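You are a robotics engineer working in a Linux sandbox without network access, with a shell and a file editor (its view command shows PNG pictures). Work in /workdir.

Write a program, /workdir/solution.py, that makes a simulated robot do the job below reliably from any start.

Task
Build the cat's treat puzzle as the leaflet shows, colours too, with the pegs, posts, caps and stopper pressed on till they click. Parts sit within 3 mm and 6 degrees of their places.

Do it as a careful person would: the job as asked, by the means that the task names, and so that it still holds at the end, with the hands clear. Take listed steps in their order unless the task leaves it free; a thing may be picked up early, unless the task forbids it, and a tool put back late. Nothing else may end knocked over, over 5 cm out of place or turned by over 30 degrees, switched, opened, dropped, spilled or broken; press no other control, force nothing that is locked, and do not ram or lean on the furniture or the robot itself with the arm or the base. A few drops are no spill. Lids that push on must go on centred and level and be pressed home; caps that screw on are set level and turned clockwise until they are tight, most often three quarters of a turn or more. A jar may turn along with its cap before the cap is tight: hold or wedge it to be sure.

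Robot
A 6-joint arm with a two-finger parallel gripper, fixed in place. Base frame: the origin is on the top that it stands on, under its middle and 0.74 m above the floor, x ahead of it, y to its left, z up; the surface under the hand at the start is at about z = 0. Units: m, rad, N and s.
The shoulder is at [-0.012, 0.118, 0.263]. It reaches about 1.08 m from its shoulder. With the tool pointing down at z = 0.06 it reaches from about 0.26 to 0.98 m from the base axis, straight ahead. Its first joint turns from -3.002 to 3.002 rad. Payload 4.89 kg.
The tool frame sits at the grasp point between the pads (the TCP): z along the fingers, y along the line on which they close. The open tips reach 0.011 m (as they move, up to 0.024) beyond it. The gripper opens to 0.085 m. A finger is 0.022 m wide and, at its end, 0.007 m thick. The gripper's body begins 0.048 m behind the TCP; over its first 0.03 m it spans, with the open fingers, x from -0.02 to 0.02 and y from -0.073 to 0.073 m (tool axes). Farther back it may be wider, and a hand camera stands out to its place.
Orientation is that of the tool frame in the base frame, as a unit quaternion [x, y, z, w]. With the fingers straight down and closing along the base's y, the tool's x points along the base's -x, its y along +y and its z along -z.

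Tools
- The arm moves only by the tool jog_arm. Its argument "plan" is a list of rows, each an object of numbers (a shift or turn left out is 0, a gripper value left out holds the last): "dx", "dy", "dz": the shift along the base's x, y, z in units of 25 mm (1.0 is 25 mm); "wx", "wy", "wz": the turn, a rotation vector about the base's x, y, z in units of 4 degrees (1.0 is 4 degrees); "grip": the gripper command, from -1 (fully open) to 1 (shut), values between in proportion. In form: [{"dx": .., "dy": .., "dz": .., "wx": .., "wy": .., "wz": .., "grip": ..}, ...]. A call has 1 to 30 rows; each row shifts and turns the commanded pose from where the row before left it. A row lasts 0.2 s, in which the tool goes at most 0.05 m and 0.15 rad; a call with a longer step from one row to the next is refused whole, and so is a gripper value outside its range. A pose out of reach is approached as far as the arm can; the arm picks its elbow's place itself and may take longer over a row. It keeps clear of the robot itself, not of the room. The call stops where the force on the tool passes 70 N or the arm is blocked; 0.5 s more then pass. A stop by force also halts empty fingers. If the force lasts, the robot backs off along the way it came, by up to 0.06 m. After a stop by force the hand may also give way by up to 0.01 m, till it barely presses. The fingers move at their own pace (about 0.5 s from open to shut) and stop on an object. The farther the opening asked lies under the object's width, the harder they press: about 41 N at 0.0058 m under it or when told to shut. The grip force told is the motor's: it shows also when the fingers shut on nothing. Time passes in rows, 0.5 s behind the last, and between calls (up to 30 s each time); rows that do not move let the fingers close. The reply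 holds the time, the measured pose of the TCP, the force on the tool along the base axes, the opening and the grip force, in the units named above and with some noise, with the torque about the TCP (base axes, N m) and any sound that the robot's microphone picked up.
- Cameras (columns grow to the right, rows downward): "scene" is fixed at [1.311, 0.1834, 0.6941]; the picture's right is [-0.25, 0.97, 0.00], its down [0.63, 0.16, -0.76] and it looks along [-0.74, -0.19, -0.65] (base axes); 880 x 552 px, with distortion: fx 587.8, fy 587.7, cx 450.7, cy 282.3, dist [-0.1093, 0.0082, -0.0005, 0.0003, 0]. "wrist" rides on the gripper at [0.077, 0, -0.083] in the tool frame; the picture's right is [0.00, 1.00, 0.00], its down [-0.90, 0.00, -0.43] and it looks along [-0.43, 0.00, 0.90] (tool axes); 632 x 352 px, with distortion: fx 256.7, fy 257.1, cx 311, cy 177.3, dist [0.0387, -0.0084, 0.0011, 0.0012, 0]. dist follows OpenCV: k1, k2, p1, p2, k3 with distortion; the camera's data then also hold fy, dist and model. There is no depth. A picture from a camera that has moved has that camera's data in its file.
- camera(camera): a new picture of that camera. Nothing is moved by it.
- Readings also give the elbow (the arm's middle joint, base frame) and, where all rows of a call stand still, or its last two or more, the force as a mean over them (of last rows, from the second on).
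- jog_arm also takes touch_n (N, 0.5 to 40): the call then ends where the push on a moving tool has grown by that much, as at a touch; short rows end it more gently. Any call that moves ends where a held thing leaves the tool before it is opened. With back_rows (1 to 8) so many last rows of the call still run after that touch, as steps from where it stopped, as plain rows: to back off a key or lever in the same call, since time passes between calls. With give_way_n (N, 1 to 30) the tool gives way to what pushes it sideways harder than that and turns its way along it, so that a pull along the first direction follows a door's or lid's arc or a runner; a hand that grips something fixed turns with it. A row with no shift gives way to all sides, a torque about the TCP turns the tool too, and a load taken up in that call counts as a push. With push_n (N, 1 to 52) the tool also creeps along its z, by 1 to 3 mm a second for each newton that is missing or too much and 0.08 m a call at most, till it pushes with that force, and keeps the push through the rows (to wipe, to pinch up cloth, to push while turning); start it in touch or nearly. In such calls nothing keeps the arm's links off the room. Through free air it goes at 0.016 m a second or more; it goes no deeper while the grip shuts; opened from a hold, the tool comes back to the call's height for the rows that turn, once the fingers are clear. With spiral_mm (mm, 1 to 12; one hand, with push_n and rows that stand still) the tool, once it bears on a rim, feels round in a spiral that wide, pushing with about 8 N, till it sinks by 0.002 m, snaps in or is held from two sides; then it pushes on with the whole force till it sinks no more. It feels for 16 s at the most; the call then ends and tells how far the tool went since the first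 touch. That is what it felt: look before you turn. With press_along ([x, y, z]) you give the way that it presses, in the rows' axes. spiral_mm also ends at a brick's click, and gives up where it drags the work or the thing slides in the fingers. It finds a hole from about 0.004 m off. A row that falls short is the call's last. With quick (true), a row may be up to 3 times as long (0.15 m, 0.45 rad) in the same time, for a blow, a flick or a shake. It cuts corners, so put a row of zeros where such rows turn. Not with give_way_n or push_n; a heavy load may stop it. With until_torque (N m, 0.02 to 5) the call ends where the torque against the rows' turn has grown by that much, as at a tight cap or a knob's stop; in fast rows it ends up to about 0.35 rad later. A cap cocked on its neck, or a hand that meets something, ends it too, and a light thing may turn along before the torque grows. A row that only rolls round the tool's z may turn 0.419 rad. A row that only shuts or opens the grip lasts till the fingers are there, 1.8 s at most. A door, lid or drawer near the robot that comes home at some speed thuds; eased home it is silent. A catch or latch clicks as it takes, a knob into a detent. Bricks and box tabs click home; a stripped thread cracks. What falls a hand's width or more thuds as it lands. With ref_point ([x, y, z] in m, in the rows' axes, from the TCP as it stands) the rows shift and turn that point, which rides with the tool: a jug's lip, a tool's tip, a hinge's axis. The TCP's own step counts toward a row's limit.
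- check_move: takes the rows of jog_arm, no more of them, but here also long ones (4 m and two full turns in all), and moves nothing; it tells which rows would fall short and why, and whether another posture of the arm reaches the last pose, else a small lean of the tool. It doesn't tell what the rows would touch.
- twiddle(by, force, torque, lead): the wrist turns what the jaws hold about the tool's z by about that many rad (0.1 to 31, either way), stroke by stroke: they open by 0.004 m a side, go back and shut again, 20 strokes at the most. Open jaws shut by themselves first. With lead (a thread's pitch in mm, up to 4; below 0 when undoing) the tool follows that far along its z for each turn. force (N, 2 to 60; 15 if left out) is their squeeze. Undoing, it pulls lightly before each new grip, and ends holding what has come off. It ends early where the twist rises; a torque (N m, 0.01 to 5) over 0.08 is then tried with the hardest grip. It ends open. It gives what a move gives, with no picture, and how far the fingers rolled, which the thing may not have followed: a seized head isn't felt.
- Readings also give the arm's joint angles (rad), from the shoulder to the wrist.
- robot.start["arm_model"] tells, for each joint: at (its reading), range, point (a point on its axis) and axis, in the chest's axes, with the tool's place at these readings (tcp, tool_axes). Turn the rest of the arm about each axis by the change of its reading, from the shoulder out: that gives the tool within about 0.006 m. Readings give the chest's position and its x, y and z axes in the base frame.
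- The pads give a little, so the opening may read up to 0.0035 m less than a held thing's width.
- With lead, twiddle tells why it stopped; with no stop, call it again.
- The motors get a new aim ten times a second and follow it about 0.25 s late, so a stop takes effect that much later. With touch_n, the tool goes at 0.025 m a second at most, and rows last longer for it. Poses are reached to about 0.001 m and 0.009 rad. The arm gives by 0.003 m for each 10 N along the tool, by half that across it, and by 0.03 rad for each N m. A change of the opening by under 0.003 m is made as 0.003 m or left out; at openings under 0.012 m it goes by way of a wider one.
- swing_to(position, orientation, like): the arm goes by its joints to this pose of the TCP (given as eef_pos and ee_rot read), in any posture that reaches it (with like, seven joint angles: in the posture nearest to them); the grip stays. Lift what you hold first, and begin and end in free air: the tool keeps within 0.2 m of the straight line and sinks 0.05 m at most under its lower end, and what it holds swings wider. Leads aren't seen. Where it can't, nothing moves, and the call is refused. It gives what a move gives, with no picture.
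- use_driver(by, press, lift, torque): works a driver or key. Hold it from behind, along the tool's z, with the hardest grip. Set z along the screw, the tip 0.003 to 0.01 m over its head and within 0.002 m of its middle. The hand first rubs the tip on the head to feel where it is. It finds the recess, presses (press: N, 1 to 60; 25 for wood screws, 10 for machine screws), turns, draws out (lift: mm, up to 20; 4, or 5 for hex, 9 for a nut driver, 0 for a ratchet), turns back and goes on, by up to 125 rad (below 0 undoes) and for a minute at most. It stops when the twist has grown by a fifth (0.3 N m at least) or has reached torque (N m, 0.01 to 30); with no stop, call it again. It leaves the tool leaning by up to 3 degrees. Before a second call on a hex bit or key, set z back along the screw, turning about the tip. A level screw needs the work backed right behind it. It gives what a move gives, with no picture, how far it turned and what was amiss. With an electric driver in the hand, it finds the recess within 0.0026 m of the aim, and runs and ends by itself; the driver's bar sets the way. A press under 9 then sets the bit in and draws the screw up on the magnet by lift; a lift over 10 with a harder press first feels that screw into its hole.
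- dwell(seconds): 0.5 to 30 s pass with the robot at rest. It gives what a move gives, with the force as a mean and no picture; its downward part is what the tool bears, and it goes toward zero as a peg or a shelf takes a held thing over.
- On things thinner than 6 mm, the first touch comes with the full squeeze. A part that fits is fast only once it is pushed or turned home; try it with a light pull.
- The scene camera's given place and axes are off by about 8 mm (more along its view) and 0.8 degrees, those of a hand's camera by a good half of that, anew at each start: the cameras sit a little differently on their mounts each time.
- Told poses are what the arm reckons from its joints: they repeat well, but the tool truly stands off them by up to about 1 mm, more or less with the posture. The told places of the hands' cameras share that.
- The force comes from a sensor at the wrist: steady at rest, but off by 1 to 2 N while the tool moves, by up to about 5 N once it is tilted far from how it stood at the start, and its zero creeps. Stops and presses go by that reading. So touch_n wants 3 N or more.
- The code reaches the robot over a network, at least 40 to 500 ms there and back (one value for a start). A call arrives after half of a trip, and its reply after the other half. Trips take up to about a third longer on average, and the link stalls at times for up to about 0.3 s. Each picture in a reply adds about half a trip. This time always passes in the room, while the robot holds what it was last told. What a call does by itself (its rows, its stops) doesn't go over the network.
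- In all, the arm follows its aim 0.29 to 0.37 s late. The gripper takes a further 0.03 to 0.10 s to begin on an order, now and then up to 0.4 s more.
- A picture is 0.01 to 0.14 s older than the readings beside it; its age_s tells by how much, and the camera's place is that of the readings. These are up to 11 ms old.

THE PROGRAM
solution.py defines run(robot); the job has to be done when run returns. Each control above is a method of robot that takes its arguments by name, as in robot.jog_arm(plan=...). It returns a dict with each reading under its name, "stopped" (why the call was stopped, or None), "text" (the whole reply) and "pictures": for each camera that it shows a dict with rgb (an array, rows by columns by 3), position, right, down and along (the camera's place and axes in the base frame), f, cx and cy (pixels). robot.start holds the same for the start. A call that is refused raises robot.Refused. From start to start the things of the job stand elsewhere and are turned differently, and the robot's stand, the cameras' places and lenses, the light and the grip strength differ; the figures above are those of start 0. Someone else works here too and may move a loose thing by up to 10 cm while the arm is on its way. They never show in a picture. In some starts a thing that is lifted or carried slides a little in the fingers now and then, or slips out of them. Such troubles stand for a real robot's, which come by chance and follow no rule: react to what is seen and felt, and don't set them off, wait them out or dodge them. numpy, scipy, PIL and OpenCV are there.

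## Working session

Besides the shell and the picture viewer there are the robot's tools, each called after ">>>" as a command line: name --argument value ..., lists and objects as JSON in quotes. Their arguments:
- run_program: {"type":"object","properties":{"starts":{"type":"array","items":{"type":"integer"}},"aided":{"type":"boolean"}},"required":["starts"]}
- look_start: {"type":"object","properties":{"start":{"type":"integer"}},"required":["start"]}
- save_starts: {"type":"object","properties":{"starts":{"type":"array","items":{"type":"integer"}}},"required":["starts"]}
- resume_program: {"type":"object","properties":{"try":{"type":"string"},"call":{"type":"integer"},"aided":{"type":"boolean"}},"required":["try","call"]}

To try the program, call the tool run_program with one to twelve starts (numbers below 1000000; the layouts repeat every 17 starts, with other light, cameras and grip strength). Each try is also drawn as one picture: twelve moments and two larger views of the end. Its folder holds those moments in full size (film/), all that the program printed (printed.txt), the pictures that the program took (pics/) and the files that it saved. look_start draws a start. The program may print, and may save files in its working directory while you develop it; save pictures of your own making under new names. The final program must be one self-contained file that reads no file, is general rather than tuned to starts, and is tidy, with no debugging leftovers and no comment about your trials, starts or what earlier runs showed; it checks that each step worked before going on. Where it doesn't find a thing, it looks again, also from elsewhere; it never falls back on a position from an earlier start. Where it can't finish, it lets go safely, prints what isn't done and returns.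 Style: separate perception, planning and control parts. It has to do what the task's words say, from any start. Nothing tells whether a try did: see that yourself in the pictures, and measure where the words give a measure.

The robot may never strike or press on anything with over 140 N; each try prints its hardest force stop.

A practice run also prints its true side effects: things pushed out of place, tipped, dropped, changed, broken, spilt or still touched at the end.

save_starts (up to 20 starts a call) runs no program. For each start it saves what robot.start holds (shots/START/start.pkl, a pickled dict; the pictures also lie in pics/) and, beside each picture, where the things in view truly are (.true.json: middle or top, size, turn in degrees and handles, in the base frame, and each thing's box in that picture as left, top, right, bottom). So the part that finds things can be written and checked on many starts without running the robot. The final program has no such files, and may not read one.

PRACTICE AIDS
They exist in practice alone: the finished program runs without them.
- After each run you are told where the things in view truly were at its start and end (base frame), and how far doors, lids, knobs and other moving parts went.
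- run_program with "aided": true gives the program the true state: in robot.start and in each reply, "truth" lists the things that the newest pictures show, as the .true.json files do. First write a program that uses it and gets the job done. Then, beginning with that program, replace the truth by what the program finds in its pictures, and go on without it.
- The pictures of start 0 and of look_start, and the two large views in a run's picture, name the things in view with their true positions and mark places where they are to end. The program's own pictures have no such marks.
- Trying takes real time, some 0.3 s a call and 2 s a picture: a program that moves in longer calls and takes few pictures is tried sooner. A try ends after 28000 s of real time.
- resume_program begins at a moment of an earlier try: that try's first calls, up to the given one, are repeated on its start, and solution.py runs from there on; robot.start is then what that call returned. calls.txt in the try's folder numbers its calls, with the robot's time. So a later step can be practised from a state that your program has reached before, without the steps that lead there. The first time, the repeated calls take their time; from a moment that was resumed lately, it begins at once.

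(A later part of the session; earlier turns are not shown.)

```bash
cd /workdir && cat src/20_vision.py
```

```text
# ======================================================================================
# Perception: pictures, and fitting models to them
# ======================================================================================

EDGE_BINS = 12
UNSEEN = 0.3                    # the evidence granted to a model point that a picture cannot show


def ramp(value, zero, one):
    return np.clip((value - zero) / (one - zero), 0, 1)


def sample(image, uv, interpolation=cv2.INTER_LINEAR, outside=0):
    """Image values at pixel positions given as a (rows, columns, 2) array."""
    return cv2.remap(image, np.asarray(uv, np.float32), None, interpolation, borderValue=outside)


class Camera:
    """What is known of one camera beyond its told data: how it truly sits, and its colour cast."""

    def __init__(self):
        self.mount = np.eye(4)
        self.gains = np.ones(3, np.float32)
        self.calibrated = False


class View:
    """An undistorted picture with the pose of its camera, and for the wrist camera that of the hand."""

    def __init__(self, picture, camera, tool=None, opening=None):
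        self.camera, self.tool, self.opening = camera, tool, opening
        self.K = np.array([[picture["f"], 0, picture["cx"]], [0, picture.get("fy", picture["f"]), picture["cy"]], [0, 0, 1]])
        rgb = np.ascontiguousarray(picture["rgb"][..., :3])
        self.height, self.width = rgb.shape[:2]
        lens = np.asarray(picture.get("dist", np.zeros(5)), float)
        u, v = cv2.initUndistortRectifyMap(self.K, lens, None, self.K, (self.width, self.height), cv2.CV_32FC1)
        self.rgb = cv2.remap(rgb, u, v, cv2.INTER_CUBIC, borderMode=cv2.BORDER_REPLICATE)
        self.framed = ((u > 2) & (v > 2) & (u < self.width - 3) & (v < self.height - 3)).astype(np.uint8)
        axes = np.c_[picture["right"], picture["down"], picture["along"]]
        self.told = pose(picture["position"], Rotation.from_matrix(axes).as_matrix())
        self.explained = np.zeros((2, self.height, self.width), np.uint8)
        self.cache = {}

    def cached(self, key, make, variant=None):
        """What make gives; of several variants only the latest is kept, to save memory."""
        if key not in self.cache or self.cache[key][0] != variant:
            self.cache[key] = variant, make()
        return self.cache[key][1]

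    @property
    def pose(self):
        return self.told @ self.camera.mount

    @property
    def eye(self):
        return self.pose[:3, 3]

    def project(self, points):
        h = to_local(self.pose, points) @ self.K.T
        return h[..., :2] / np.maximum(h[..., 2:], 1e-3)

    def rays(self, uv):
        return unit(np.c_[uv, np.ones(len(uv))] @ np.linalg.inv(self.K).T @ self.pose[:3, :3].T)

    def shows(self, points):
        """Whether points fall in the picture and beside the hand."""
        return sample(self.open_area, self.project(points)[None], cv2.INTER_NEAREST)[0] > 0

    @property
    def open_area(self):
        def make():
            mask = self.framed.copy()
            if self.tool is not None:
                margin = (0.7 if self.camera.calibrated else 9) * MM
                for low, high in hand_boxes(self.opening)[:13]:
                    points = np.maximum(corners(low - margin, high + margin), (-1, -1, -0.08))
                    hull = cv2.convexHull(np.clip(self.project(apply(self.tool, points)), -4e3, 4e3).astype(np.int32))
                    cv2.fillConvexPoly(mask, hull, 0)
            return mask
        return self.cached("open", make)

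    def unhidden(self, points, others):
        """Whether points are seen past the hand and past other things."""
        seen = sample(self.framed, self.project(points)[None], cv2.INTER_NEAREST)[0] > 0
        if self.tool is not None and self.camera.calibrated:
            boxes = hand_boxes(self.opening)[:13, :, None]
            margin = np.array([1.0, -0.3, 1.0]) * MM
            seen &= ~box_hides(to_local(self.tool, points), to_local(self.tool, self.eye),
                               boxes[:, 0] - margin, boxes[:, 1] + margin).any(axis=0)
        else:
            seen &= self.shows(points)
        eye = self.eye
        for other in others:
            ray, towards = unit(points[seen] - eye), other.centre - eye
            if (np.linalg.norm(np.cross(ray, towards), axis=1) < other.shape.radius).any():
                seen[seen] = ~other.hides(points[seen], eye)
        return seen

    @property
    def lab(self):
        """The picture in a colour space in which changes of hue count more than shading."""
        def make():
            smooth = cv2.GaussianBlur(self.rgb.astype(np.float32) / 255, (0, 0), 0.6)
            return cv2.cvtColor(smooth, cv2.COLOR_RGB2Lab) * np.float32([1, 1.3, 1.3])
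        return self.cached("lab", make)

    @property
    def hsv(self):
        """Hue, saturation and brightness relative to the whole picture, without the camera's cast."""
        def make():
            smooth = cv2.GaussianBlur(self.rgb.astype(np.float32) / 255, (0, 0), 0.8) * self.camera.gains
            hsv = cv2.cvtColor(smooth, cv2.COLOR_RGB2HSV)
            hsv[..., 2] /= np.median(hsv[..., 2][self.open_area > 0]) + 0.02
            return hsv.astype(np.float16)
        return self.cached("hsv", make).astype(np.float32)

    def colour(self, name):
        """How much each pixel looks like a named colour, from 0 to 1."""
        return self.cached("colour", lambda: colour_likeness(name, self.hsv).astype(np.float32), name)

    def hue(self, name):
        """How near each pixel's hue is to a named colour's, however pale or dark it is printed."""
        return ramp(np.abs((self.hsv[..., 0] - np.mean(COLOURS[name][0]) + 180) % 360 - 180), 50, 10)

    def disregard(self, bodies, lines):
        """Takes what known things cover (sets of points) and the lines that they draw (poses of slabs) out of searches."""
        self.explained = np.zeros((2, self.height, self.width), np.uint8)
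        for points in bodies:
            points = points[to_local(self.pose, points)[:, 2] > 0.02]
            if len(points) > 2:
                cv2.fillConvexPoly(self.explained[0], cv2.convexHull(np.clip(self.project(points), -4e3, 4e3).astype(np.int32)), 1)
        self.explained[0] = cv2.dilate(self.explained[0], np.ones((5, 5), np.uint8))
        for slab in lines:
            points, tangents, _ = slab.shape.visible_edges(to_local(slab.pose, self.eye))
            ends = apply(slab.pose, points[:, None] + tangents[:, None] * [[-4 * MM], [4 * MM]])
            ends = ends[to_local(self.pose, ends)[..., 2].min(axis=1) > 0.02]
            cv2.polylines(self.explained[1], list(np.round(self.project(ends)).astype(np.int32)), False, 1, 3)
        for key in ("tint", "maps", "activity"):
            self.cache.pop(key, None)

    @property
    def searched(self):
        return (self.open_area > 0) & (self.explained[0] == 0)

    def tint(self, name):
        """The likeness to a colour, neutral where something else is in the way."""
        return self.cached("tint", lambda: np.where(self.searched, self.colour(name), np.float32(UNSEEN)), name)

    def _edges(self):
        """The direction of the colour gradient, and the pixels on faint and on strong edges that are not explained."""
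        def make():
            lab = cv2.GaussianBlur(self.lab, (0, 0), 0.7)
            gx, gy = (cv2.Sobel(lab, cv2.CV_32F, a, 1 - a) / 8 for a in (1, 0))
            xx, yy, xy = (gx * gx).sum(axis=2), (gy * gy).sum(axis=2), (gx * gy).sum(axis=2)
            angle = 0.5 * np.arctan2(2 * xy, xx - yy)
            strength = np.sqrt(xx + yy) / (lab[..., 0] + 20) * 1e4
            dx, dy = ((strength * f(angle)).astype(np.int16) for f in (np.cos, np.sin))
            return angle.astype(np.float16), [cv2.Canny(dx, dy, t * 0.6, t, L2gradient=True) > 0 for t in (170, 450)]
        angle, levels = self.cached("edges", make)
        return angle.astype(np.float32), [level & self.searched & (self.explained[1] == 0) for level in levels]

    def edge_maps(self, blur):
        """For each edge direction, how near each pixel is to such an edge; the maps are stacked downward."""
        def make():
            (angle, levels), maps = self._edges(), []
            falling = (np.exp(-(np.arange(256) / 8 / blur) ** 2 / 2) * 127).astype(np.uint8)
            for k in range(EDGE_BINS):
                alike = np.cos(2 * (angle - k * np.pi / EDGE_BINS)) > np.cos(2 * 15 * DEG)
                near = [cv2.distanceTransform((~(level & alike)).astype(np.uint8), cv2.DIST_L2, 3) for level in levels]
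                evidence = sum(cv2.LUT(cv2.convertScaleAbs(d, alpha=8), falling) for d in near)
                maps.append(np.where(self.searched, evidence, np.uint8(UNSEEN * 255)))
            return np.vstack(maps)
        return self.cached("maps", make, blur)

    @property
    def activity(self):
        """Whether edges of differing directions that nothing explains are near each pixel."""
        def make():
            angle, levels = self._edges()
            total, a, b = (cv2.blur((levels[0] * f).astype(np.float32), (41, 41)) for f in (1, np.cos(2 * angle), np.sin(2 * angle)))
            return np.where(self.searched, ramp((total - np.hypot(a, b)) * 41 ** 2, 5, 25), UNSEEN).astype(np.float32)
        return self.cached("activity", make)


# name: (hue range in degrees, saturation range, range of brightness relative to the picture)
COLOURS = {
    "red": ((348, 372), (0.3, 1), (0.4, 9)),
    "orange": ((17, 32), (0.66, 1), (0.7, 9)),
    "yellow": ((45, 60), (0.33, 1), (0.7, 9)),
    "green": ((85, 126), (0.26, 1), (0.3, 9)),
    "teal": ((168, 196), (0.36, 1), (0.25, 9)),
    "blue": ((208, 232), (0.28, 1), (0.3, 9)),
    "purple": ((255, 320), (0.18, 1), (0.3, 9)),
    "wood": ((10, 48), (0.12, 0.85), (0.3, 9)),
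    "paper": (None, (0, 0.25), (0.9, 9)),
    "white": (None, (0, 0.22), (0.8, 9)),
    "black": (None, (0, 0.35), (0, 0.7)),
}


def colour_likeness(name, hsv):
    hues, saturations, values = COLOURS[name]
    likeness = np.ones(hsv.shape[:-1], np.float32)
    if hues:
        likeness *= ramp(np.abs((hsv[..., 0] - np.mean(hues) + 180) % 360 - 180) - np.ptp(hues) / 2, 4, 0)
    for channel, (low, high), soft in ((1, saturations, 0.08), (2, values, 0.15)):
        likeness *= ramp(hsv[..., channel], low - soft, low) * ramp(hsv[..., channel], high + soft, high)
    return likeness


def projected(view, T, points, tangents):
    """Edge points of a model: in the base frame, in the picture, and their normals there."""
    points = apply(T, points)
    uv = view.project(points)
    along = unit(view.project(points + tangents @ T[:3, :3].T * 1e-4) - uv)
    return points, uv, np.c_[along[:, 1], -along[:, 0]]


@functools.lru_cache(maxsize=None)
def sketch(shape, direction):
    """Up to 64 of a model's edge points as they show from a direction (a tuple of whole numbers)."""
    points, tangents, weight = shape.visible_edges(shape.centre + max(0.25, 3 * shape.radius) * unit(direction))
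    keep = np.unique(np.linspace(0, len(points) - 1, min(64, len(points))).astype(int))
    return points[keep], tangents[keep], (weight[keep] / weight[keep].sum()).astype(np.float32)


def sweep(shape, poses, shifts, views, blur):
    """Scores every pose at every shift (in the base frame) by the edges and the colour that the views show."""
    total = np.zeros((len(poses), len(shifts)), np.float32)
    for view in views:
        maps, eye, onto = view.edge_maps(blur), view.eye, view.K @ view.pose[:3, :3].T
        moves = (shifts @ onto.T).astype(np.float32).T.copy()

        def pixels(points):
            h = ((points - eye) @ onto.T).astype(np.float32)
            nearness = 1 / np.maximum(h[:, 2:] + moves[2], np.float32(1e-3))
            return (h[:, :1] + moves[0]) * nearness, (h[:, 1:2] + moves[1]) * nearness

        for row, T in zip(total, poses):
            points, tangents, weight = sketch(shape, tuple(np.round(7 * unit(to_local(T, eye) - shape.centre)).astype(int)))
            if len(points) < 5:
                row += UNSEEN
                continue
            points, _, normal = projected(view, T, points, tangents)
            bins = np.round(np.arctan2(normal[:, 1], normal[:, 0]) / np.pi * EDGE_BINS) % EDGE_BINS
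            u, v = pixels(points)
            v = np.clip(v, 0, view.height - 1) + (bins[:, None] * view.height).astype(np.float32)
            score = weight @ cv2.remap(maps, u, v, cv2.INTER_NEAREST, borderValue=UNSEEN * 255) / 255
            if shape.colour:
                tint = cv2.remap(view.tint(shape.colour), *pixels(apply(T, shape.core)), cv2.INTER_NEAREST, borderValue=UNSEEN)
                score = 0.6 * score + 0.4 * tint.mean(axis=0)
            row += score
    return total / len(views)


@dataclass
class Matches:
    """Model edge points in one view, each with the nearest edge that the picture has along its normal."""
    view: View
    points: np.ndarray          # in the model's frame
    normal: np.ndarray
    target: np.ndarray
    weight: np.ndarray
    strength: np.ndarray        # 0 where no edge was found, 1 for a clear one

    def residuals(self, T):
        """Distances in pixels, and their gradients with respect to the points' places in the base frame."""
        camera, K = self.view.pose, self.view.K
        world = apply(T, self.points)
        local = to_local(camera, world)
        scaled = self.normal * (K[0, 0], K[1, 1]) / local[:, 2:]
        gradient = np.c_[scaled, -(scaled * local[:, :2]).sum(axis=1) / local[:, 2]] @ camera[:3, :3].T
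        return ((self.view.project(world) - self.target) * self.normal).sum(axis=1), gradient, world


def match_edges(view, shape, T, reach, others):
    points, tangents, weight = shape.visible_edges(to_local(T, view.eye))
    points, uv, normal = projected(view, T, points, tangents)
    seen = view.unhidden(points, others) if len(points) else np.zeros(0, bool)
    if seen.sum() < 4:
        return None
    points, uv, normal, weight = points[seen], uv[seen], normal[seen], weight[seen]
    steps = np.arange(-reach - 1, reach + 1.01, 0.5)
    line = uv[:, None] + steps[:, None] * normal[:, None]
    beside = np.c_[-normal[:, 1], normal[:, 0]][:, None] * 0.8
    profile = (sample(view.lab, line + beside, cv2.INTER_CUBIC) + sample(view.lab, line - beside, cv2.INTER_CUBIC)) / 2
    change = np.linalg.norm(profile[:, 2:] - profile[:, :-2], axis=2)
    steps, middle = steps[2:-2], change[:, 1:-1]
    contrast = middle / (profile[:, 2:-2, 0] + 20) * ((middle >= change[:, :-2]) & (middle >= change[:, 2:]))
    best = (np.sqrt(np.minimum(contrast, 0.2)) * np.exp(-(steps / reach) ** 2 / 2)).argmax(axis=1)
    rows = np.arange(len(best))
    a, b, c = (change[rows, best + k] for k in range(3))
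    offset = steps[best] + 0.25 * np.clip((a - c) / np.minimum(a - 2 * b + c, -1e-6), -2, 2)
    return Matches(view, to_local(T, points), normal, uv + offset[:, None] * normal, weight,
                   ramp(contrast[rows, best], 0.015, 0.06))


def nudged(T, step, pivot):
    """The pose shifted by step[:3] and turned by step[3:] about a point of its own."""
    R = rot(step[3:]) @ T[:3, :3]
    return pose(apply(T, pivot) + step[:3] - R @ pivot, R)


def stiffness(shift, turn, axes=np.eye(3)):
    """Prior information on a pose from the spreads (mm, degrees) of its shifts and turns along given axes."""
    information = np.zeros((6, 6))
    information[:3, :3] = axes @ np.diag(1 / (np.array(shift, float) * MM) ** 2) @ axes.T
    information[3:, 3:] = axes @ np.diag(1 / (np.array(turn, float) * DEG) ** 2) @ axes.T
    return information


LOOSE = stiffness((10, 10, 10), (20, 20, 20))
LEVEL = stiffness((20, 20, 0.3), (0.1, 0.1, 20))
FIXED = stiffness((0.05, 0.05, 0.05), (0.01, 0.01, 0.01))


def fit(shape, start, views, prior=LOOSE, others=(), reaches=(4, 3, 2, 1.5), shaded=False):
    """Pulls a model onto the edges in the views; gives a Thing scored by how much of it they confirm."""
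    T = start
    for reach in reaches:
        found = [m for m in (match_edges(view, shape, T, reach, others) for view in views) if m]
        for _ in range(3):
            offset = np.r_[apply(T, shape.centre) - apply(start, shape.centre), rotvec(T[:3, :3] @ start[:3, :3].T)]
            normal_matrix, pull = prior.copy(), prior @ offset
            for m in found:
                residual, gradient, world = m.residuals(T)
                J = np.c_[gradient, np.cross(world - apply(T, shape.centre), gradient)]
                weight = m.weight * m.strength / (1 + (residual / (0.3 * reach)) ** 2)
                normal_matrix += J.T @ (J * weight[:, None])
                pull += J.T @ (weight * residual)
            T = nudged(T, -np.linalg.solve(normal_matrix, pull), shape.centre)
    return judged(shape, T, views, others, shaded)


def judged(shape, T, views, others=(), shaded=False):
    """A Thing scored by the share of its edges, and unless the hand shades it of its colour, that the views bear out."""
    edge_sum, edge_weight, tints, colour = 0.0, 12.0, [], None if shaded else shape.colour
    for view in views:
        m = match_edges(view, shape, T, 2, others)
        if m:
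            edge_sum += (m.weight * m.strength * np.exp(-m.residuals(T)[0] ** 2 / (2 * 0.8 ** 2))).sum()
            edge_weight += m.weight.sum()
        if m and colour:
            core = apply(T, shape.core)
            seen = view.unhidden(core, [o for o in others if isinstance(o.shape, PartShape)]) & view.shows(core)
            tints += list(sample(view.colour(colour), view.project(core)[None])[0][seen])
    tint = ramp(np.sum(tints) / (len(tints) + 2), 0, 0.6) if colour else 1.0
    score = edge_sum / edge_weight * (0.3 + 0.7 * tint) / shape.clarity
    return Thing(shape, T, float(score), float((score - 0.3) * edge_weight), float(edge_weight))


def calibrate(camera, views, board, board_prior=stiffness((30, 30, 1), (0.2, 0.2, 20)),
              mount_prior=stiffness((6, 6, 6), (1, 1, 1))):
    """Finds how a camera truly sits, together with the board's pose, from views of the board."""
    T = board
    prior = np.zeros((12, 12))
    prior[:6, :6], prior[6:, 6:] = board_prior, mount_prior
    for reach in (12, 10, 8, 6, 4, 3, 2, 1.5, 1.5)[3 if camera.calibrated else 0:]:
        found = [m for m in (match_edges(view, BOARD, T, reach, ()) for view in views) if m]
        for _ in range(3):
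            offset = np.r_[T[:3, 3] - board[:3, 3], rotvec(T[:3, :3] @ board[:3, :3].T),
                           camera.mount[:3, 3], rotvec(camera.mount[:3, :3])]
            normal_matrix, pull = prior.copy(), prior @ offset
            for m in found:
                residual, gradient, world = m.residuals(T)
                inner, local = gradient @ m.view.pose[:3, :3], to_local(m.view.pose, world)
                J = np.c_[gradient, np.cross(world - T[:3, 3], gradient), -inner, -np.cross(local, inner)]
                weight = m.strength / (1 + (residual / (0.3 * reach)) ** 2)
                normal_matrix += J.T @ (J * weight[:, None])
                pull += J.T @ (weight * residual)
            step = -np.linalg.solve(normal_matrix, pull)
            T = nudged(T, step[:6], np.zeros(3))
            camera.mount = camera.mount @ pose(step[6:9], rot(step[9:]))
    camera.calibrated = True
    for view in views:
        view.cache.clear()
    return judged(BOARD, T, views)


def peaks(scores, poses, shifts, count, apart):
    """The best poses of a sweep that differ from each other by a distance or by a large turn."""
    chosen = []
    for flat in np.argsort(-scores, axis=None)[:60 * count]:
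        i, j = np.unravel_index(flat, scores.shape)
        T = shifted(poses[i], shifts[j])
        if all(gap(T, other)[0] > apart or gap(T, other)[1] > 25 * DEG for _, other in chosen):
            chosen.append((scores[i, j], T))
            if len(chosen) == count:
                break
    return chosen


def find_slab(shape, views, centre, half, yaws=np.arange(0, 360, 4) * DEG, others=(), count=10):
    """Searches a square of the table for the board, a tray or the leaflet; gives the fits, best first."""
    poses = [flat_pose(centre[0], centre[1], 0, yaw) for yaw in yaws]
    shifts = square_grid(half, 0.009)
    for other in others:
        shifts = shifts[np.linalg.norm(shifts[:, :2] + centre[:2] - other.centre[:2], axis=1) > (0.11 if shape is LEAFLET else 0.19)]
    prior = LEVEL if views[0].camera.calibrated else stiffness((30, 30, 6), (0.7, 0.7, 20))
    fits = []
    for _, rough in peaks(sweep(shape, poses, shifts, views, 5.0), poses, shifts, count, 0.03):
        turned, near = [rough @ flat_pose(0, 0, 0, turn * DEG) for turn in range(-5, 6)], square_grid(0.024, 0.003)
        _, T = peaks(sweep(shape, turned, near, views, 2.0), turned, near, 1, 0)[0]
        fits.append(fit(shape, T, views, prior, others, (5, 4, 3, 2, 2)))
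    return sorted(fits, key=lambda thing: -thing.score)
```

```bash
cd /workdir && cat src/30_finding.py
```

```text
# ======================================================================================
# Perception: the leaflet, and finding the parts
# ======================================================================================

def balance_white(camera, views, leaflet):
    """Takes the camera's colour cast from the leaflet's paper."""
    points = apply(leaflet.pose @ LEAFLET.frame, square_grid(0.14, 0.01) * (1.4, 1, 1))
    pixels = np.concatenate([sample(v.rgb, v.project(points)[None])[0][v.shows(points)] for v in views]).astype(float)
    pixels = pixels[pixels.max(axis=1) < 250]
    if len(pixels) > 100:
        paper = pixels[pixels.sum(axis=1) >= np.percentile(pixels.sum(axis=1), 60)]
        camera.gains = np.clip(np.median(paper.mean(axis=1, keepdims=True) / paper, axis=0), 0.8, 1.25).astype(np.float32)
        for view in views:
            view.cache.clear()


def plan_pose(leaflet):
    return leaflet.pose @ LEAFLET.frame @ pose(np.r_[PLAN_CENTRE, 3] * MM)


def read_plan(view, leaflet):
    """The colours that the leaflet's plan shows at the wells and at the peg holes; None if they are not clear."""
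    guess = plan_pose(leaflet)
    shifts = square_grid(0.03, 0.002) @ guess[:3, :3].T
    prior = stiffness((10, 10, 3), (1, 2, 1), guess[:3, :3])
    fits = [fit(PLAN, T, [view], prior) for _, T in peaks(sweep(PLAN, [guess], shifts, [view], 2.0), [guess], shifts, 4, 0.005)]
    plan = max(fits, key=lambda thing: thing.score)

    def colours_at(places, radius, colours):
        patches = [apply(plan.pose, square_grid(radius, radius / 2) + np.r_[place, 0] * PLAN_SCALE * MM) for place in places]
        likeness = np.array([[sample(view.hue(c), view.project(p)[None])[0].mean() * view.shows(p).all() for c in colours]
                             for p in patches])
        return [colours[k] for k in likeness.argmax(axis=1)], likeness.max(axis=1).min()

    (covers, cover_clarity), (pegs, peg_clarity) = colours_at(WELLS, 4 * MM, list(COVERS)), colours_at(PEG_HOLES, MM, list(PEGS))
    counts_agree = sorted(covers) == sorted(COVERS) and all(pegs.count(c) == KIT[shape] for c, shape in PEGS.items())
    return (covers, pegs) if plan.score > 0.5 and counts_agree and min(cover_clarity, peg_clarity) > 0.15 else None


TILE, STEP = 0.08, 0.004
SURE, LIKELY, LOST = 0.55, 0.42, 0.3        # scores at which a part is taken at once, taken at all, given up
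SUNK = {POST: 14 * MM, FENCE: 12 * MM, STOPPER: 7 * MM, **dict.fromkeys(PEGS.values(), 12 * MM)}   # in a tray's holes


@functools.lru_cache(maxsize=None)
def attitudes(shape, stage):
    """Poses of a part with its middle over the origin and its lowest point at z = 0: upright, lying or any other."""
    tilts = ((0,), (90, 180), (25, 50, 70, 135) if shape.is_round else (25, 55, 135))[stage]
    rolls = (0,) if shape.is_round or stage == 0 else (0, 90) if stage == 1 else (0, 45, 90, 135)
    count = 2 * int(np.ceil(np.pi * shape.radius / 0.008))
    poses = []
    for tilt, roll in itertools.product(tilts, rolls):
        for k in range(count if tilt % 180 else 0 if roll else 1 if shape.is_round else count // 2):
            R = rot(Z * 2 * np.pi * k / count) @ rot(Y * tilt * DEG) @ rot(Z * roll * DEG)
            poses.append(pose(np.r_[-(R @ shape.centre)[:2], -shape.lowest(R)], R))
    return poses


def overlap(a, b):
    """Whether two parts take up the same room."""
    if np.linalg.norm(a.centre - b.centre) > a.shape.radius + b.shape.radius:
        return False
    return any((one.distance(apply(other.pose, other.shape.skin)) < -1.2 * MM).mean() > 0.06 for one, other in ((a, b), (b, a))) \
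        or np.linalg.norm(a.centre - b.centre) < 0.012


def views_of(point, views, count=5):
    """The nearest views that show a point."""
    showing = [v for v in views if v.shows(point[None])[0]]
    return sorted(showing, key=lambda v: np.linalg.norm(v.eye - point))[:count]


class Table:
    """What is known to be on the table."""

    def __init__(self):
        self.board = self.leaflet = None
        self.trays, self.loose = [], []
        self.seated = []                    # the places that are filled

    @property
    def slabs(self):
        return [t for t in (self.board, self.leaflet, *self.trays) if t]

    @property
    def parts(self):
        return self.loose + [self.home(place) for place in self.seated]

    def besides(self, part):
        """What may hide a part."""
        return [t for t in self.parts + self.slabs if t is not part]

    def missing(self, shape):
        return KIT[shape] - sum(t.shape is shape for t in self.parts)

    def home(self, place):
        return Thing(place.shape, self.board.pose @ place.pose)

    def in_the_way(self, place):
        """The loose parts that would hinder a part's being lowered into a place."""
        way = np.concatenate([apply(self.home(place).pose, place.shape.skin) + Z * rise for rise in (0.008, 0.02, 0.035)])
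        return [t for t in self.loose if t.distance(way).min() < 1.5 * MM]

    def ground(self, points):
        """Height of the table, tray or board under each point."""
        height = np.zeros(len(points))
        for slab in (self.board, *self.trays):
            inside = (np.abs(to_local(slab.pose, points)[:, :2]) < slab.shape.high[:2]).all(axis=1)
            height[inside] = slab.pose[2, 3] + slab.shape.high[2]
        return height

    def settled(self, shape, T, views, others, reaches=(6, 4, 3, 2, 1.5)):
        """A part fitted to the views; one that nearly rests on the ground or stands in a hole is set exactly so."""
        part = fit(shape, T, views, LOOSE, others, reaches)
        rest = shape.rests[np.abs(shape.rests - part.tilt).argmin()]
        if abs(part.tilt - rest) > 10 * DEG:
            return part
        R = rot(unit(np.cross(Z, part.pose[:3, 2])) * (rest - part.tilt)) @ part.pose[:3, :3]
        level = pose(part.centre - R @ shape.centre, R)
        drops = level[2, 3] + shape.lowest(R) - self.ground(part.centre[None])[0] + np.array([0, 0 if rest else SUNK.get(shape, 0)])
        drop = drops[np.abs(drops).argmin()]
        if abs(drop) > 6 * MM:
            return part
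        resting = fit(shape, shifted(level, -drop * Z), views, stiffness((10, 10, 0.15), (0.05, 0.05, 20)), others, (4, 3, 2, 1.5))
        return resting if resting.score > part.score - 0.06 or abs(drop) < 2 * MM and abs(part.tilt - rest) < 4 * DEG else part

    def refined(self, shape, T, views, others):
        """The best fit of a part near a pose, or turned over from it."""
        part = self.settled(shape, T, views, others)
        if shape not in (CUP, CAP) or part.score < LOST:
            return part
        turns = [X * np.pi] + ([Y * np.pi / 2, Y * -np.pi / 2] if shape is CAP else [])
        fits = [part] + [self.settled(shape, nudged(part.pose, np.r_[0, 0, 0, part.pose[:3, :3] @ turn], shape.centre), views, others, (3, 2, 1.5))
                         for turn in turns]
        return max(fits, key=lambda t: t.evidence * (1 - 0.03 * t.tilt))

    def rests(self, part):
        """Whether a part is borne by something, or stands in a hole."""
        skin = apply(part.pose, part.shape.skin)
        above = (skin[:, 2] - self.ground(skin)).min()
        borne = above < 4 * MM or any(t.distance(skin).min() < 3 * MM for t in self.parts if t is not part)
        return borne and skin[:, 2].min() > -4 * MM and (self.leaflet.distance(skin) > -2 * MM).all()

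    def _guesses(self, shape, stage, views, tiles):
        guesses = []
        for tile in tiles:
            near = views_of(tile + 0.03 * Z, views, 4)
            if len(near) < 2:
                continue
            shifts = square_grid(TILE / 2, STEP)
            shifts[:, 2] = self.ground(shifts + tile)
            pixels = [v.project(shifts + tile + np.array([0.005, 0.015, 0.03])[:, None, None] * Z) for v in near]
            keep = np.mean([sample(v.activity, uv) for v, uv in zip(near, pixels)], axis=0).max(axis=0) > 0.5
            if shape.colour:
                tint = np.mean([sample(v.tint(shape.colour), uv) for v, uv in zip(near, pixels)], axis=0).max(axis=0)
                keep &= ndimage.maximum_filter(tint.reshape(round(np.sqrt(len(tint))), -1), 5).ravel() > 0.4
            shifts = shifts[keep]
            drops = ((0, SUNK.get(shape, 0)), (0,), (0, 9 * MM, 18 * MM))[stage]
            shifts = np.unique(np.concatenate([shifts - drop * Z for drop in drops]), axis=0)
            shifts = shifts[shifts[:, 2] > -2 * MM]
            if len(shifts):
                poses = [shifted(T, tile) for T in attitudes(shape, stage)]
                guesses += peaks(sweep(shape, poses, shifts, near, 2.5), poses, shifts, 2 + 2 * stage, 0.012)
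        return sorted(guesses, key=lambda guess: -guess[0])

    def search(self, views, tiles, shapes):
        """Looks for the missing parts of some kinds in squares of the table: upright first, then in any pose."""
        candidates = []
        for stage, least in ((0, SURE), (1, SURE), (2, LIKELY)):
            wanted, parts = [s for s in shapes if self.missing(s) > 0], self.parts
            bodies = [apply(t.pose, t.shape.skin) for t in parts] + [apply(self.leaflet.pose, LEAFLET.surface[::20])]
            for view in views if wanted else ():
                view.disregard(bodies + [corners(*box) for box in STAND], [self.board, *self.trays])
            for shape in wanted:
                guesses = (T for _, T in self._guesses(shape, stage, views, tiles)
                           if not any(overlap(Thing(shape, T), t) for t in parts))
                for T in itertools.islice(guesses, 3 * self.missing(shape) + 3 + 4 * stage):
                    candidates.append(self.refined(shape, T, views_of(apply(T, shape.centre), views), self.besides(None)))
            for part in sorted(candidates, key=lambda t: -t.evidence):
                if part.score > least and self.missing(part.shape) > 0 and self.rests(part) \
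                        and not any(overlap(part, t) for t in self.parts):
                    self.loose.append(part)


def levelled(T):
    return flat_pose(T[0, 3], T[1, 3], 0, yaw_of(T))


def fit_load(load, view):
    """The part between the pads (a Thing in the tool frame) as a view shows it, also if it has slid or swung.

    One view does not tell how far off the part is, so a slide is taken to go downward as far as the view allows."""
    shape, start, line = load.shape, view.tool @ load.pose, view.tool[:3, 1]
    across, down = unit(np.cross(line, apply(start, shape.centre) - view.eye)), line * line[2] - Z
    slide = unit(across + 6 * down * (down @ across))
    axes = np.c_[slide, line, np.cross(slide, line)]
    pivot = to_local(start, apply(view.tool, Z * (tip_reach(view.opening) - 6 * MM)))
    shifts = np.outer(np.arange(-20, 21) * MM, slide)

    def best_of(turns, prior):
        poses = [nudged(start, np.r_[0, 0, 0, line * turn * DEG], pivot) for turn in turns]
        guesses = [start] + [T for _, T in peaks(sweep(shape, poses, shifts, [view], 2.5), poses, shifts, 3, 0.003)]
        return max((fit(shape, T, [view], prior, shaded=True) for T in guesses),
                   key=lambda t: t.score - 8 * np.linalg.norm(t.centre - apply(start, shape.centre)))

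    slid = best_of([0], stiffness((2, 0.15, 0.15), (0.1, 0.4, 0.1), axes))
    swung = best_of(range(-40, 41, 4), stiffness((2, 0.15, 0.15), (0.1, 5, 0.1), axes))
    print("      load", round(slid.score, 2), to_local(view.tool, slid.centre) * 1e3 - load.centre * 1e3, "| swung", round(swung.score, 2), to_local(view.tool, swung.centre) * 1e3 - load.centre * 1e3, round(rotvec(swung.pose[:3, :3] @ start[:3, :3].T) @ line / DEG, 1), round(slid.seen))  # DEV
    best = swung if swung.score > 1.35 * slid.score + 0.1 else slid
    return Thing(shape, inverse(view.tool) @ best.pose, best.score)


def free_spots(table, tray, views, count=3):
    """Spots on a tray that look plain and have room round them, the best first."""
    for view in views:
        view.disregard([], [table.board, *table.trays])
    spots = apply(tray.pose, lattice(TRAY.high * (-1, -1, 1) + (0.045, 0.045, 0), TRAY.high - (0.045, 0.045, 0), 0.01))
    around = spots[:, None] + square_grid(0.014, 0.014)
    busy = np.mean([sample(v.activity, v.project(around), outside=UNSEEN).mean(axis=1) for v in views], axis=0)
    room = np.min([t.distance(spots + 0.02 * Z) for t in table.parts] + [np.full(len(spots), 0.1)], axis=0)
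    cost, chosen = busy + ramp(room, 0.1, 0.03), []
    for k in np.argsort(cost):
        if room[k] > 0.035 and all(np.linalg.norm(spots[k] - spot) > 0.05 for spot in chosen):
            chosen.append(spots[k])
    return chosen[:count]


def tiles_near(centres, reach):
    """The middles of the squares that come within a reach of any of some points."""
    middle = np.round(np.mean(centres, axis=0) / TILE) * TILE * (1, 1, 0)
    tiles = square_grid(np.ptp(centres, axis=0).max() + reach + 2 * TILE, TILE) + middle
    return tiles[np.linalg.norm(tiles[:, None, :2] - np.array(centres)[:, :2], axis=2).min(axis=1) < reach + TILE / 2]
```

```bash
cd /workdir && cat src/40_motion.py
```

```text
# ======================================================================================
# Planning: the arm, clearances and paths
# ======================================================================================

DOWN = np.diag([-1.0, 1.0, -1.0])                   # fingers down, closing along the base's y
WIDE = 0.085
CAMERA_PLACE = np.array([0.077, 0.0, -0.0825])       # the wrist camera in the tool frame
CAMERA_AXES = rot(Y * -25.4 * DEG) @ np.c_[Y, -X, Z]
ROW_SHIFT, ROW_TURN = 0.045, 0.14
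CRUISE = 0.12                                       # the hand travels over this height, above any loose part


class Arm:
    """Closed-form kinematics of the arm in its elbow-up posture, and its links as balls."""

    def __init__(self, model, chest):
        points, axes = np.array(model["point"]) + chest, np.array(model["axis"])
        self.shoulder = points[0]
        lateral = axes[1]
        in_plane = points - np.outer((points - self.shoulder) @ lateral, lateral)
        self.upper = np.linalg.norm(in_plane[3] - in_plane[1])
        self.fore = np.linalg.norm(in_plane[4] - in_plane[3])
        self.offset = (points[6] - self.shoulder) @ lateral
        self.wrist = (points[6] - points[5]) @ -axes[5]
        self.hand = (np.array(model["tcp"]) + chest - points[5]) @ axes[6]
        self.range = np.array(model["range"])[[0, 1, 3, 4, 5, 6]] + (0.13, -0.13)

    def solve(self, poses):
        """For each tool pose: whether it is in reach, the joint angles, and the links' balls (x, y, z, radius)."""
        poses = np.asarray(poses)
        x, z = poses[:, :3, 0], poses[:, :3, 2]
        hub = poses[:, :3, 3] - self.hand * z - self.shoulder
        radius = np.hypot(hub[:, 0], hub[:, 1])
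        pan = np.arctan2(hub[:, 1], hub[:, 0]) - np.arcsin(np.minimum(self.offset / radius, 1))
        out = np.c_[np.cos(pan), np.sin(pan), 0 * pan]
        side = np.cross(Z, out)
        link = unit(np.cross(z, side))
        knee = hub - self.wrist * link
        reach, height = (knee * out).sum(axis=1), knee[:, 2]
        cosine = (reach ** 2 + height ** 2 - self.upper ** 2 - self.fore ** 2) / (2 * self.upper * self.fore)
        elbow = np.arccos(np.clip(cosine, -1, 1))
        lift = np.arctan2(reach, height) - np.arctan2(self.fore * np.sin(elbow), self.upper + self.fore * np.cos(elbow))
        pitch = lift + elbow - np.arctan2(-link[:, 2], (link * out).sum(axis=1))
        swivel = np.arccos(np.clip((z * side).sum(axis=1), -1, 1))
        roll = np.arctan2(-(x * np.cross(z, link)).sum(axis=1), -(x * link).sum(axis=1))
        joints = np.c_[pan, lift, elbow, pitch, swivel, roll]
        fine = ((joints > self.range[:, 0]) & (joints < self.range[:, 1])).all(axis=1)
        fine &= (radius > self.offset + 0.03) & (np.abs(np.cos(swivel)) < 0.94)
        bend = self.upper * (np.sin(lift)[:, None] * out + np.cos(lift)[:, None] * Z)
        links = [(0.138 * side, 0.138 * side + bend, 0.058, 12), (bend + 0.007 * side, knee - 0.127 * side, 0.05, 10),
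                 (knee - 0.16 * side, knee, 0.046, 5), (knee - 0.025 * link, hub, 0.046, 4),
                 (hub - 0.025 * z, hub + 0.08 * z, 0.046, 4)]
        balls = [np.c_[self.shoulder + a + t * (b - a), np.full(len(poses), r)]
                 for a, b, r, count in links for t in np.linspace(0, 1, count)]
        return fine, joints, np.stack(balls, axis=1)


@functools.lru_cache(maxsize=None)
def hand_cloud(opening):
    """Points on the hand's edges and faces in the tool frame."""
    points = []
    for low, high in hand_boxes(opening):
        counts = np.ceil((high - low) / (0.006 if high[2] > 0 else 0.012)).astype(int) + 1
        index = np.indices(counts).reshape(3, -1).T
        points.append((low + index / (counts - 1) * (high - low))[((index == 0) | (index == counts - 1)).any(axis=1)])
    return np.concatenate(points)


class Room:
    """The things on the table as obstacles to the arm."""

    def __init__(self, arm, things):
        self.arm, self.things = arm, things
        self.parts = [t for t in things if isinstance(t.shape, PartShape)]
        self.slabs = [t for t in things if isinstance(t.shape, SlabShape)]
        self.tall = [t for t in self.slabs if t.shape is LEAFLET]

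    def arm_room(self, poses):
        """Least gap between the links and what stands tall, or the hand and the arm; -1 out of reach."""
        fine, _, balls = self.arm.solve(poses)
        room = (balls[..., 2] - balls[..., 3] - 0.07).min(axis=1)
        for thing in self.tall:
            room = np.minimum(room, (thing.distance(balls[:, 3:, :3]) - balls[:, 3:, 3]).min(axis=1))
        for low, high in STAND:
            room = np.minimum(room, (box_distance(balls[:, 22:, :3], low, high) - balls[:, 22:, 3]).min(axis=1))
        for thing in [t for t in self.parts if t.centre[2] + t.shape.radius > 0.08]:
            between = np.linalg.norm(balls[:, 22:, :3] - thing.centre, axis=2) - balls[:, 22:, 3]
            room = np.minimum(room, between.min(axis=1) - thing.shape.radius + 0.01)
        room = np.minimum(room, (np.linalg.norm(balls[..., :2] - POLE, axis=2) - balls[..., 3] - POLE_RADIUS).min(axis=1))
        lens = (np.asarray(poses) @ np.r_[CAMERA_PLACE - 0.016 * Z, 1])[:, None, :3]
        outer = np.concatenate([balls[:, 27:], np.concatenate([lens, np.full((len(lens), 1, 1), 0.025)], axis=2)], axis=1)
        for inner, rest in ((balls[:, :12], outer), (balls[:, 12:22], outer[:, -2:])):
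            between = np.linalg.norm(inner[:, :, None, :3] - rest[:, None, :, :3], axis=3)
            room = np.minimum(room, (between - inner[:, :, None, 3] - rest[:, None, :, 3]).min(axis=(1, 2)) + 0.01)
        return np.where(fine, room, -1.0)

    def arm_passes(self, poses, ends):
        """Whether the arm can follow some poses on the way between two, near which it may have less room."""
        away = np.array([[gap(T, end) for end in ends] for T in poses]) @ (0.4, 0.03)
        need = np.minimum(0.012, (self.arm_room(ends) - 0.003 + away / 8).min(axis=1))
        return np.abs(np.diff(self.arm.solve(poses)[1], axis=0)).max(initial=0) < 0.6 and (self.arm_room(poses) >= need)[1:].all()

    def hand_room(self, tool, opening, enough=0.03):
        """Least gaps between the hand and the parts, and between the hand and what they rest on or beside."""
        points = apply(tool, hand_cloud(round(opening, 3)))
        low = points[:, 2].min()
        ground = min([low, enough] + [t.distance(points).min() for t in (self.slabs if low < 0.025 + enough else self.tall)])
        if np.hypot(*tool[:2, 3]) < 0.5:
            ground = min([ground] + [box_distance(points, a, b).min() - 0.005 for a, b in STAND])
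        boxes, room = hand_boxes(opening)[:, :, None], enough
        for part in self.parts if low < 0.125 + enough else ():
            if box_distance(to_local(tool, part.centre), boxes[:, 0], boxes[:, 1]).min() < part.shape.radius + room:
                skin = apply(inverse(tool) @ part.pose, part.shape.skin)
                room = min(room, box_distance(skin, boxes[:, 0], boxes[:, 1]).min())
        return room, ground

    def load_room(self, load, enough=0.03):
        """Least gap between a carried part and everything else."""
        points = apply(load.pose, load.shape.skin)
        near = [t for t in self.parts if np.linalg.norm(t.centre - load.centre) < t.shape.radius + load.shape.radius + enough]
        return min([points[:, 2].min(), enough] + [t.distance(points).min() for t in self.slabs + near])

    def free_room(self, tool, opening, load=None):
        """Least gap around the hand and its load (a Thing given in the tool frame)."""
        room = min(self.hand_room(tool, opening))
        return min(room, self.load_room(Thing(load.shape, tool @ load.pose))) if load else room


def lean_and_yaw(R):
    """Splits a tool orientation into its lean from pointing down (a rotation vector) and its yaw."""
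    lean = swing(-Z, R[:, 2])
    return rotvec(lean), yaw_of(lean.T @ R @ DOWN)


def tool_rotation(yaw, lean=(0, 0, 0)):
    return rot(lean) @ rot(Z * yaw) @ DOWN


def glide(start, goal, laps=0, pivot=None, pace=1.0):
    """Poses from start to goal, a row apart, straight or round a pivot; the yaw may go the long way round."""
    (lean0, yaw0), (lean1, yaw1) = lean_and_yaw(start[:3, :3]), lean_and_yaw(goal[:3, :3])
    turn = wrap(yaw1 - yaw0) + 2 * np.pi * laps

    def between(count):
        t = np.linspace(0, 1, count + 1)[:, None]
        places = start[:3, 3] + t * (goal[:3, 3] - start[:3, 3])
        if pivot is not None:
            a, b = (np.log(complex(*(T[:2, 3] - pivot[:2]))) for T in (start, goal))
            arc = np.exp(a + t[:, 0] * (b - a))
            places[:, :2] = np.c_[arc.real, arc.imag] + pivot[:2]
        return places, Rotation.from_rotvec(lean0 + t * (lean1 - lean0)) * Rotation.from_rotvec((yaw0 + t * turn) * Z)

    places, turns = between(60)
    effort = max(np.linalg.norm(np.diff(places, axis=0), axis=1).max() / ROW_SHIFT,
                 (turns[1:] * turns[:-1].inv()).magnitude().max() / ROW_TURN)
    places, turns = between(int(np.ceil(60 * effort / pace - 0.001)))
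    return [pose(place, R @ DOWN) for place, R in zip(places[1:], turns.as_matrix()[1:])]


def lowest_point(tool, opening, load=None):
    """Height of the lowest point of the hand and its load."""
    low = (hand_cloud(round(opening, 3)) @ tool[2, :3]).min() + tool[2, 3]
    return min(low, apply(tool @ load.pose, load.shape.skin)[:, 2].min()) if load else low


def over_parts(tool, opening, load=None):
    """The pose raised, if need be, so that the hand and its load clear all parts."""
    return shifted(tool, Z * max(CRUISE - lowest_point(tool, opening, load), 0))


def laps_between(arm, start, goal):
    """The whole turns to add to the short change of yaw between two poses, so that the wrist stays in its range."""
    roll = arm.solve([start, goal])[1][:, [0, 5]] @ (1, -1)
    return round((roll[1] - roll[0] - wrap(lean_and_yaw(goal[:3, :3])[1] - lean_and_yaw(start[:3, :3])[1])) / (2 * np.pi))


def plan_path(room, start, goal, opening, load=None, margin=0.015):
    """Legs (lists of poses) of a clear way between two poses that are over all parts; None if there is none."""
    ends = np.array([start, goal])
    hand_ends = np.array([room.free_room(T, opening, load) for T in ends])
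    if room.arm_room(ends)[1] < 0 or hand_ends[1] < 0:
        return None

    def is_clear(leg, first):
        away = np.array([[gap(T, end) for end in ends] for T in [first] + leg]) @ (0.4, 0.03)
        needs = np.minimum(margin, (hand_ends - 0.002 + away / 8).min(axis=1))
        return room.arm_passes(np.array([first] + leg), ends) and all(
            lowest_point(T, opening, load) > CRUISE - 0.005 and room.free_room(T, opening, load) >= need
            for T, need in zip(leg, needs[1:]))

    def eased(T):
        """The pose moved toward the middle of the arm's reach."""
        outward = (T[:3, 3] - room.arm.shoulder) * (1, 1, 0)
        return shifted(T, unit(unit(outward) + 0.3 * X) * 0.6 - outward)

    laps = laps_between(room.arm, start, goal)
    lows = [lowest_point(T, opening, load) for T in ends]
    for detour, level in itertools.product((False, True), CRUISE + np.array([0, 0.015, 0.04, 0.08, 0.12, 0.17, 0.22, 0.28])):
        a, b = (shifted(T, Z * max(level - low, 0)) for T, low in zip(ends, lows))
        c, d = (eased(a), eased(b)) if detour else (a, b)
        outer = [(glide(p, q), p) for p, q in ((start, a), (a, c), (d, b), (b, goal))]
        if all(is_clear(*leg) for leg in outer):
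            for pivot in (None, room.arm.shoulder):
                cross = glide(c, d, laps, pivot)
                if is_clear(cross, c):
                    return [leg for leg in (outer[0][0], outer[1][0], cross, outer[2][0], outer[3][0]) if leg]
    return None


def travel(arm, start, goals):
    """A rough count of the rows from a pose to each of several."""
    joints = arm.solve(np.array([start, *goals]))[1]
    shift = np.linalg.norm(np.array(goals)[:, :3, 3] - start[:3, 3], axis=1)
    return np.maximum(shift / ROW_SHIFT, np.abs(joints[1:, 3:] - joints[0, 3:]).max(axis=1) / ROW_TURN)


def eyes_near(eye):
    """Places for the wrist camera at and near one, with their costs."""
    dodges = [rise * Z for rise in (0, 0.025, 0.05, 0.08, 0.12)]
    dodges += [sign * far * a + 0.02 * Z for a in (X, Y) for sign in (1, -1) for far in (0.05, 0.11)]
    return [(eye + dodge, 12 * np.linalg.norm(dodge)) for dodge in dodges]


def eyes_round(point, things, earlier):
    """Places for the wrist camera round a point, with costs that favour a near, free sight unlike some earlier ones."""
    eyes = []
    for (out, up), turn in itertools.product(((0.11, 0.215), (0.06, 0.23), (0.18, 0.22), (0.13, 0.3)), range(0, 360, 30)):
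        eye = np.r_[point[:2], up] + rot(Z * turn * DEG) @ X * out
        apart = min([angle_between(eye - point, e - point) for e in earlier] + [np.pi])
        hidden = any(t.hides(point[None], eye)[0] for t in things)
        eyes.append((eye, 12 * np.linalg.norm(eye - point) + 5 * ramp(apart, 45 * DEG, 0) + 3 * hidden))
    return eyes


def view_poses(room, start, eyes, points, yaws=None):
    """Tool poses that put the wrist camera at one of some places and show the points beside the fingers, best first."""
    if yaws is None:
        yaws = lean_and_yaw(start[:3, :3])[1] + np.arange(12) * 30 * DEG
    options = list(itertools.product(eyes, [tool_rotation(yaw) for yaw in yaws], (0.0, 0.2, 0.55)))
    places, cost = np.array([eye[0] for eye, _, _ in options]), np.array([eye[1] for eye, _, _ in options])
    R, slack = np.array([option[1] for option in options]), np.array([option[2] for option in options])
    aim, sight = R @ CAMERA_AXES @ unit((0, -0.17, 1)), unit(points.mean(axis=0) - places)
    turn = np.maximum(np.arccos(np.clip((aim * sight).sum(axis=1), -1, 1)) - slack, 0)
    R = Rotation.from_rotvec(unit(np.cross(aim, sight)) * turn[:, None]).as_matrix() @ R
    seen = (points - places[:, None]) @ R @ CAMERA_AXES
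    u, v = (seen[..., k] / np.maximum(seen[..., 2], 1e-3) for k in (0, 1))
    shown = (np.abs(u) < 1.05) & (v > -0.6) & (v < np.where(np.abs(u) < 0.27, 0.55, 0.09))
    poses = np.array([pose(place - r @ CAMERA_PLACE, r) for place, r in zip(places, R)])
    cost += 6 * (1 - shown.mean(axis=1)) + np.arccos(np.clip(-R[:, 2, 2], -1, 1)) + 0.04 * travel(room.arm, start, poses)
    cost[room.arm_room(poses) < 0.015] = np.inf
    for k in np.argsort(cost)[:np.isfinite(cost).sum()]:
        if lowest_point(poses[k], WIDE) > CRUISE and room.free_room(poses[k], WIDE) > 0.018:
            yield poses[k]
```

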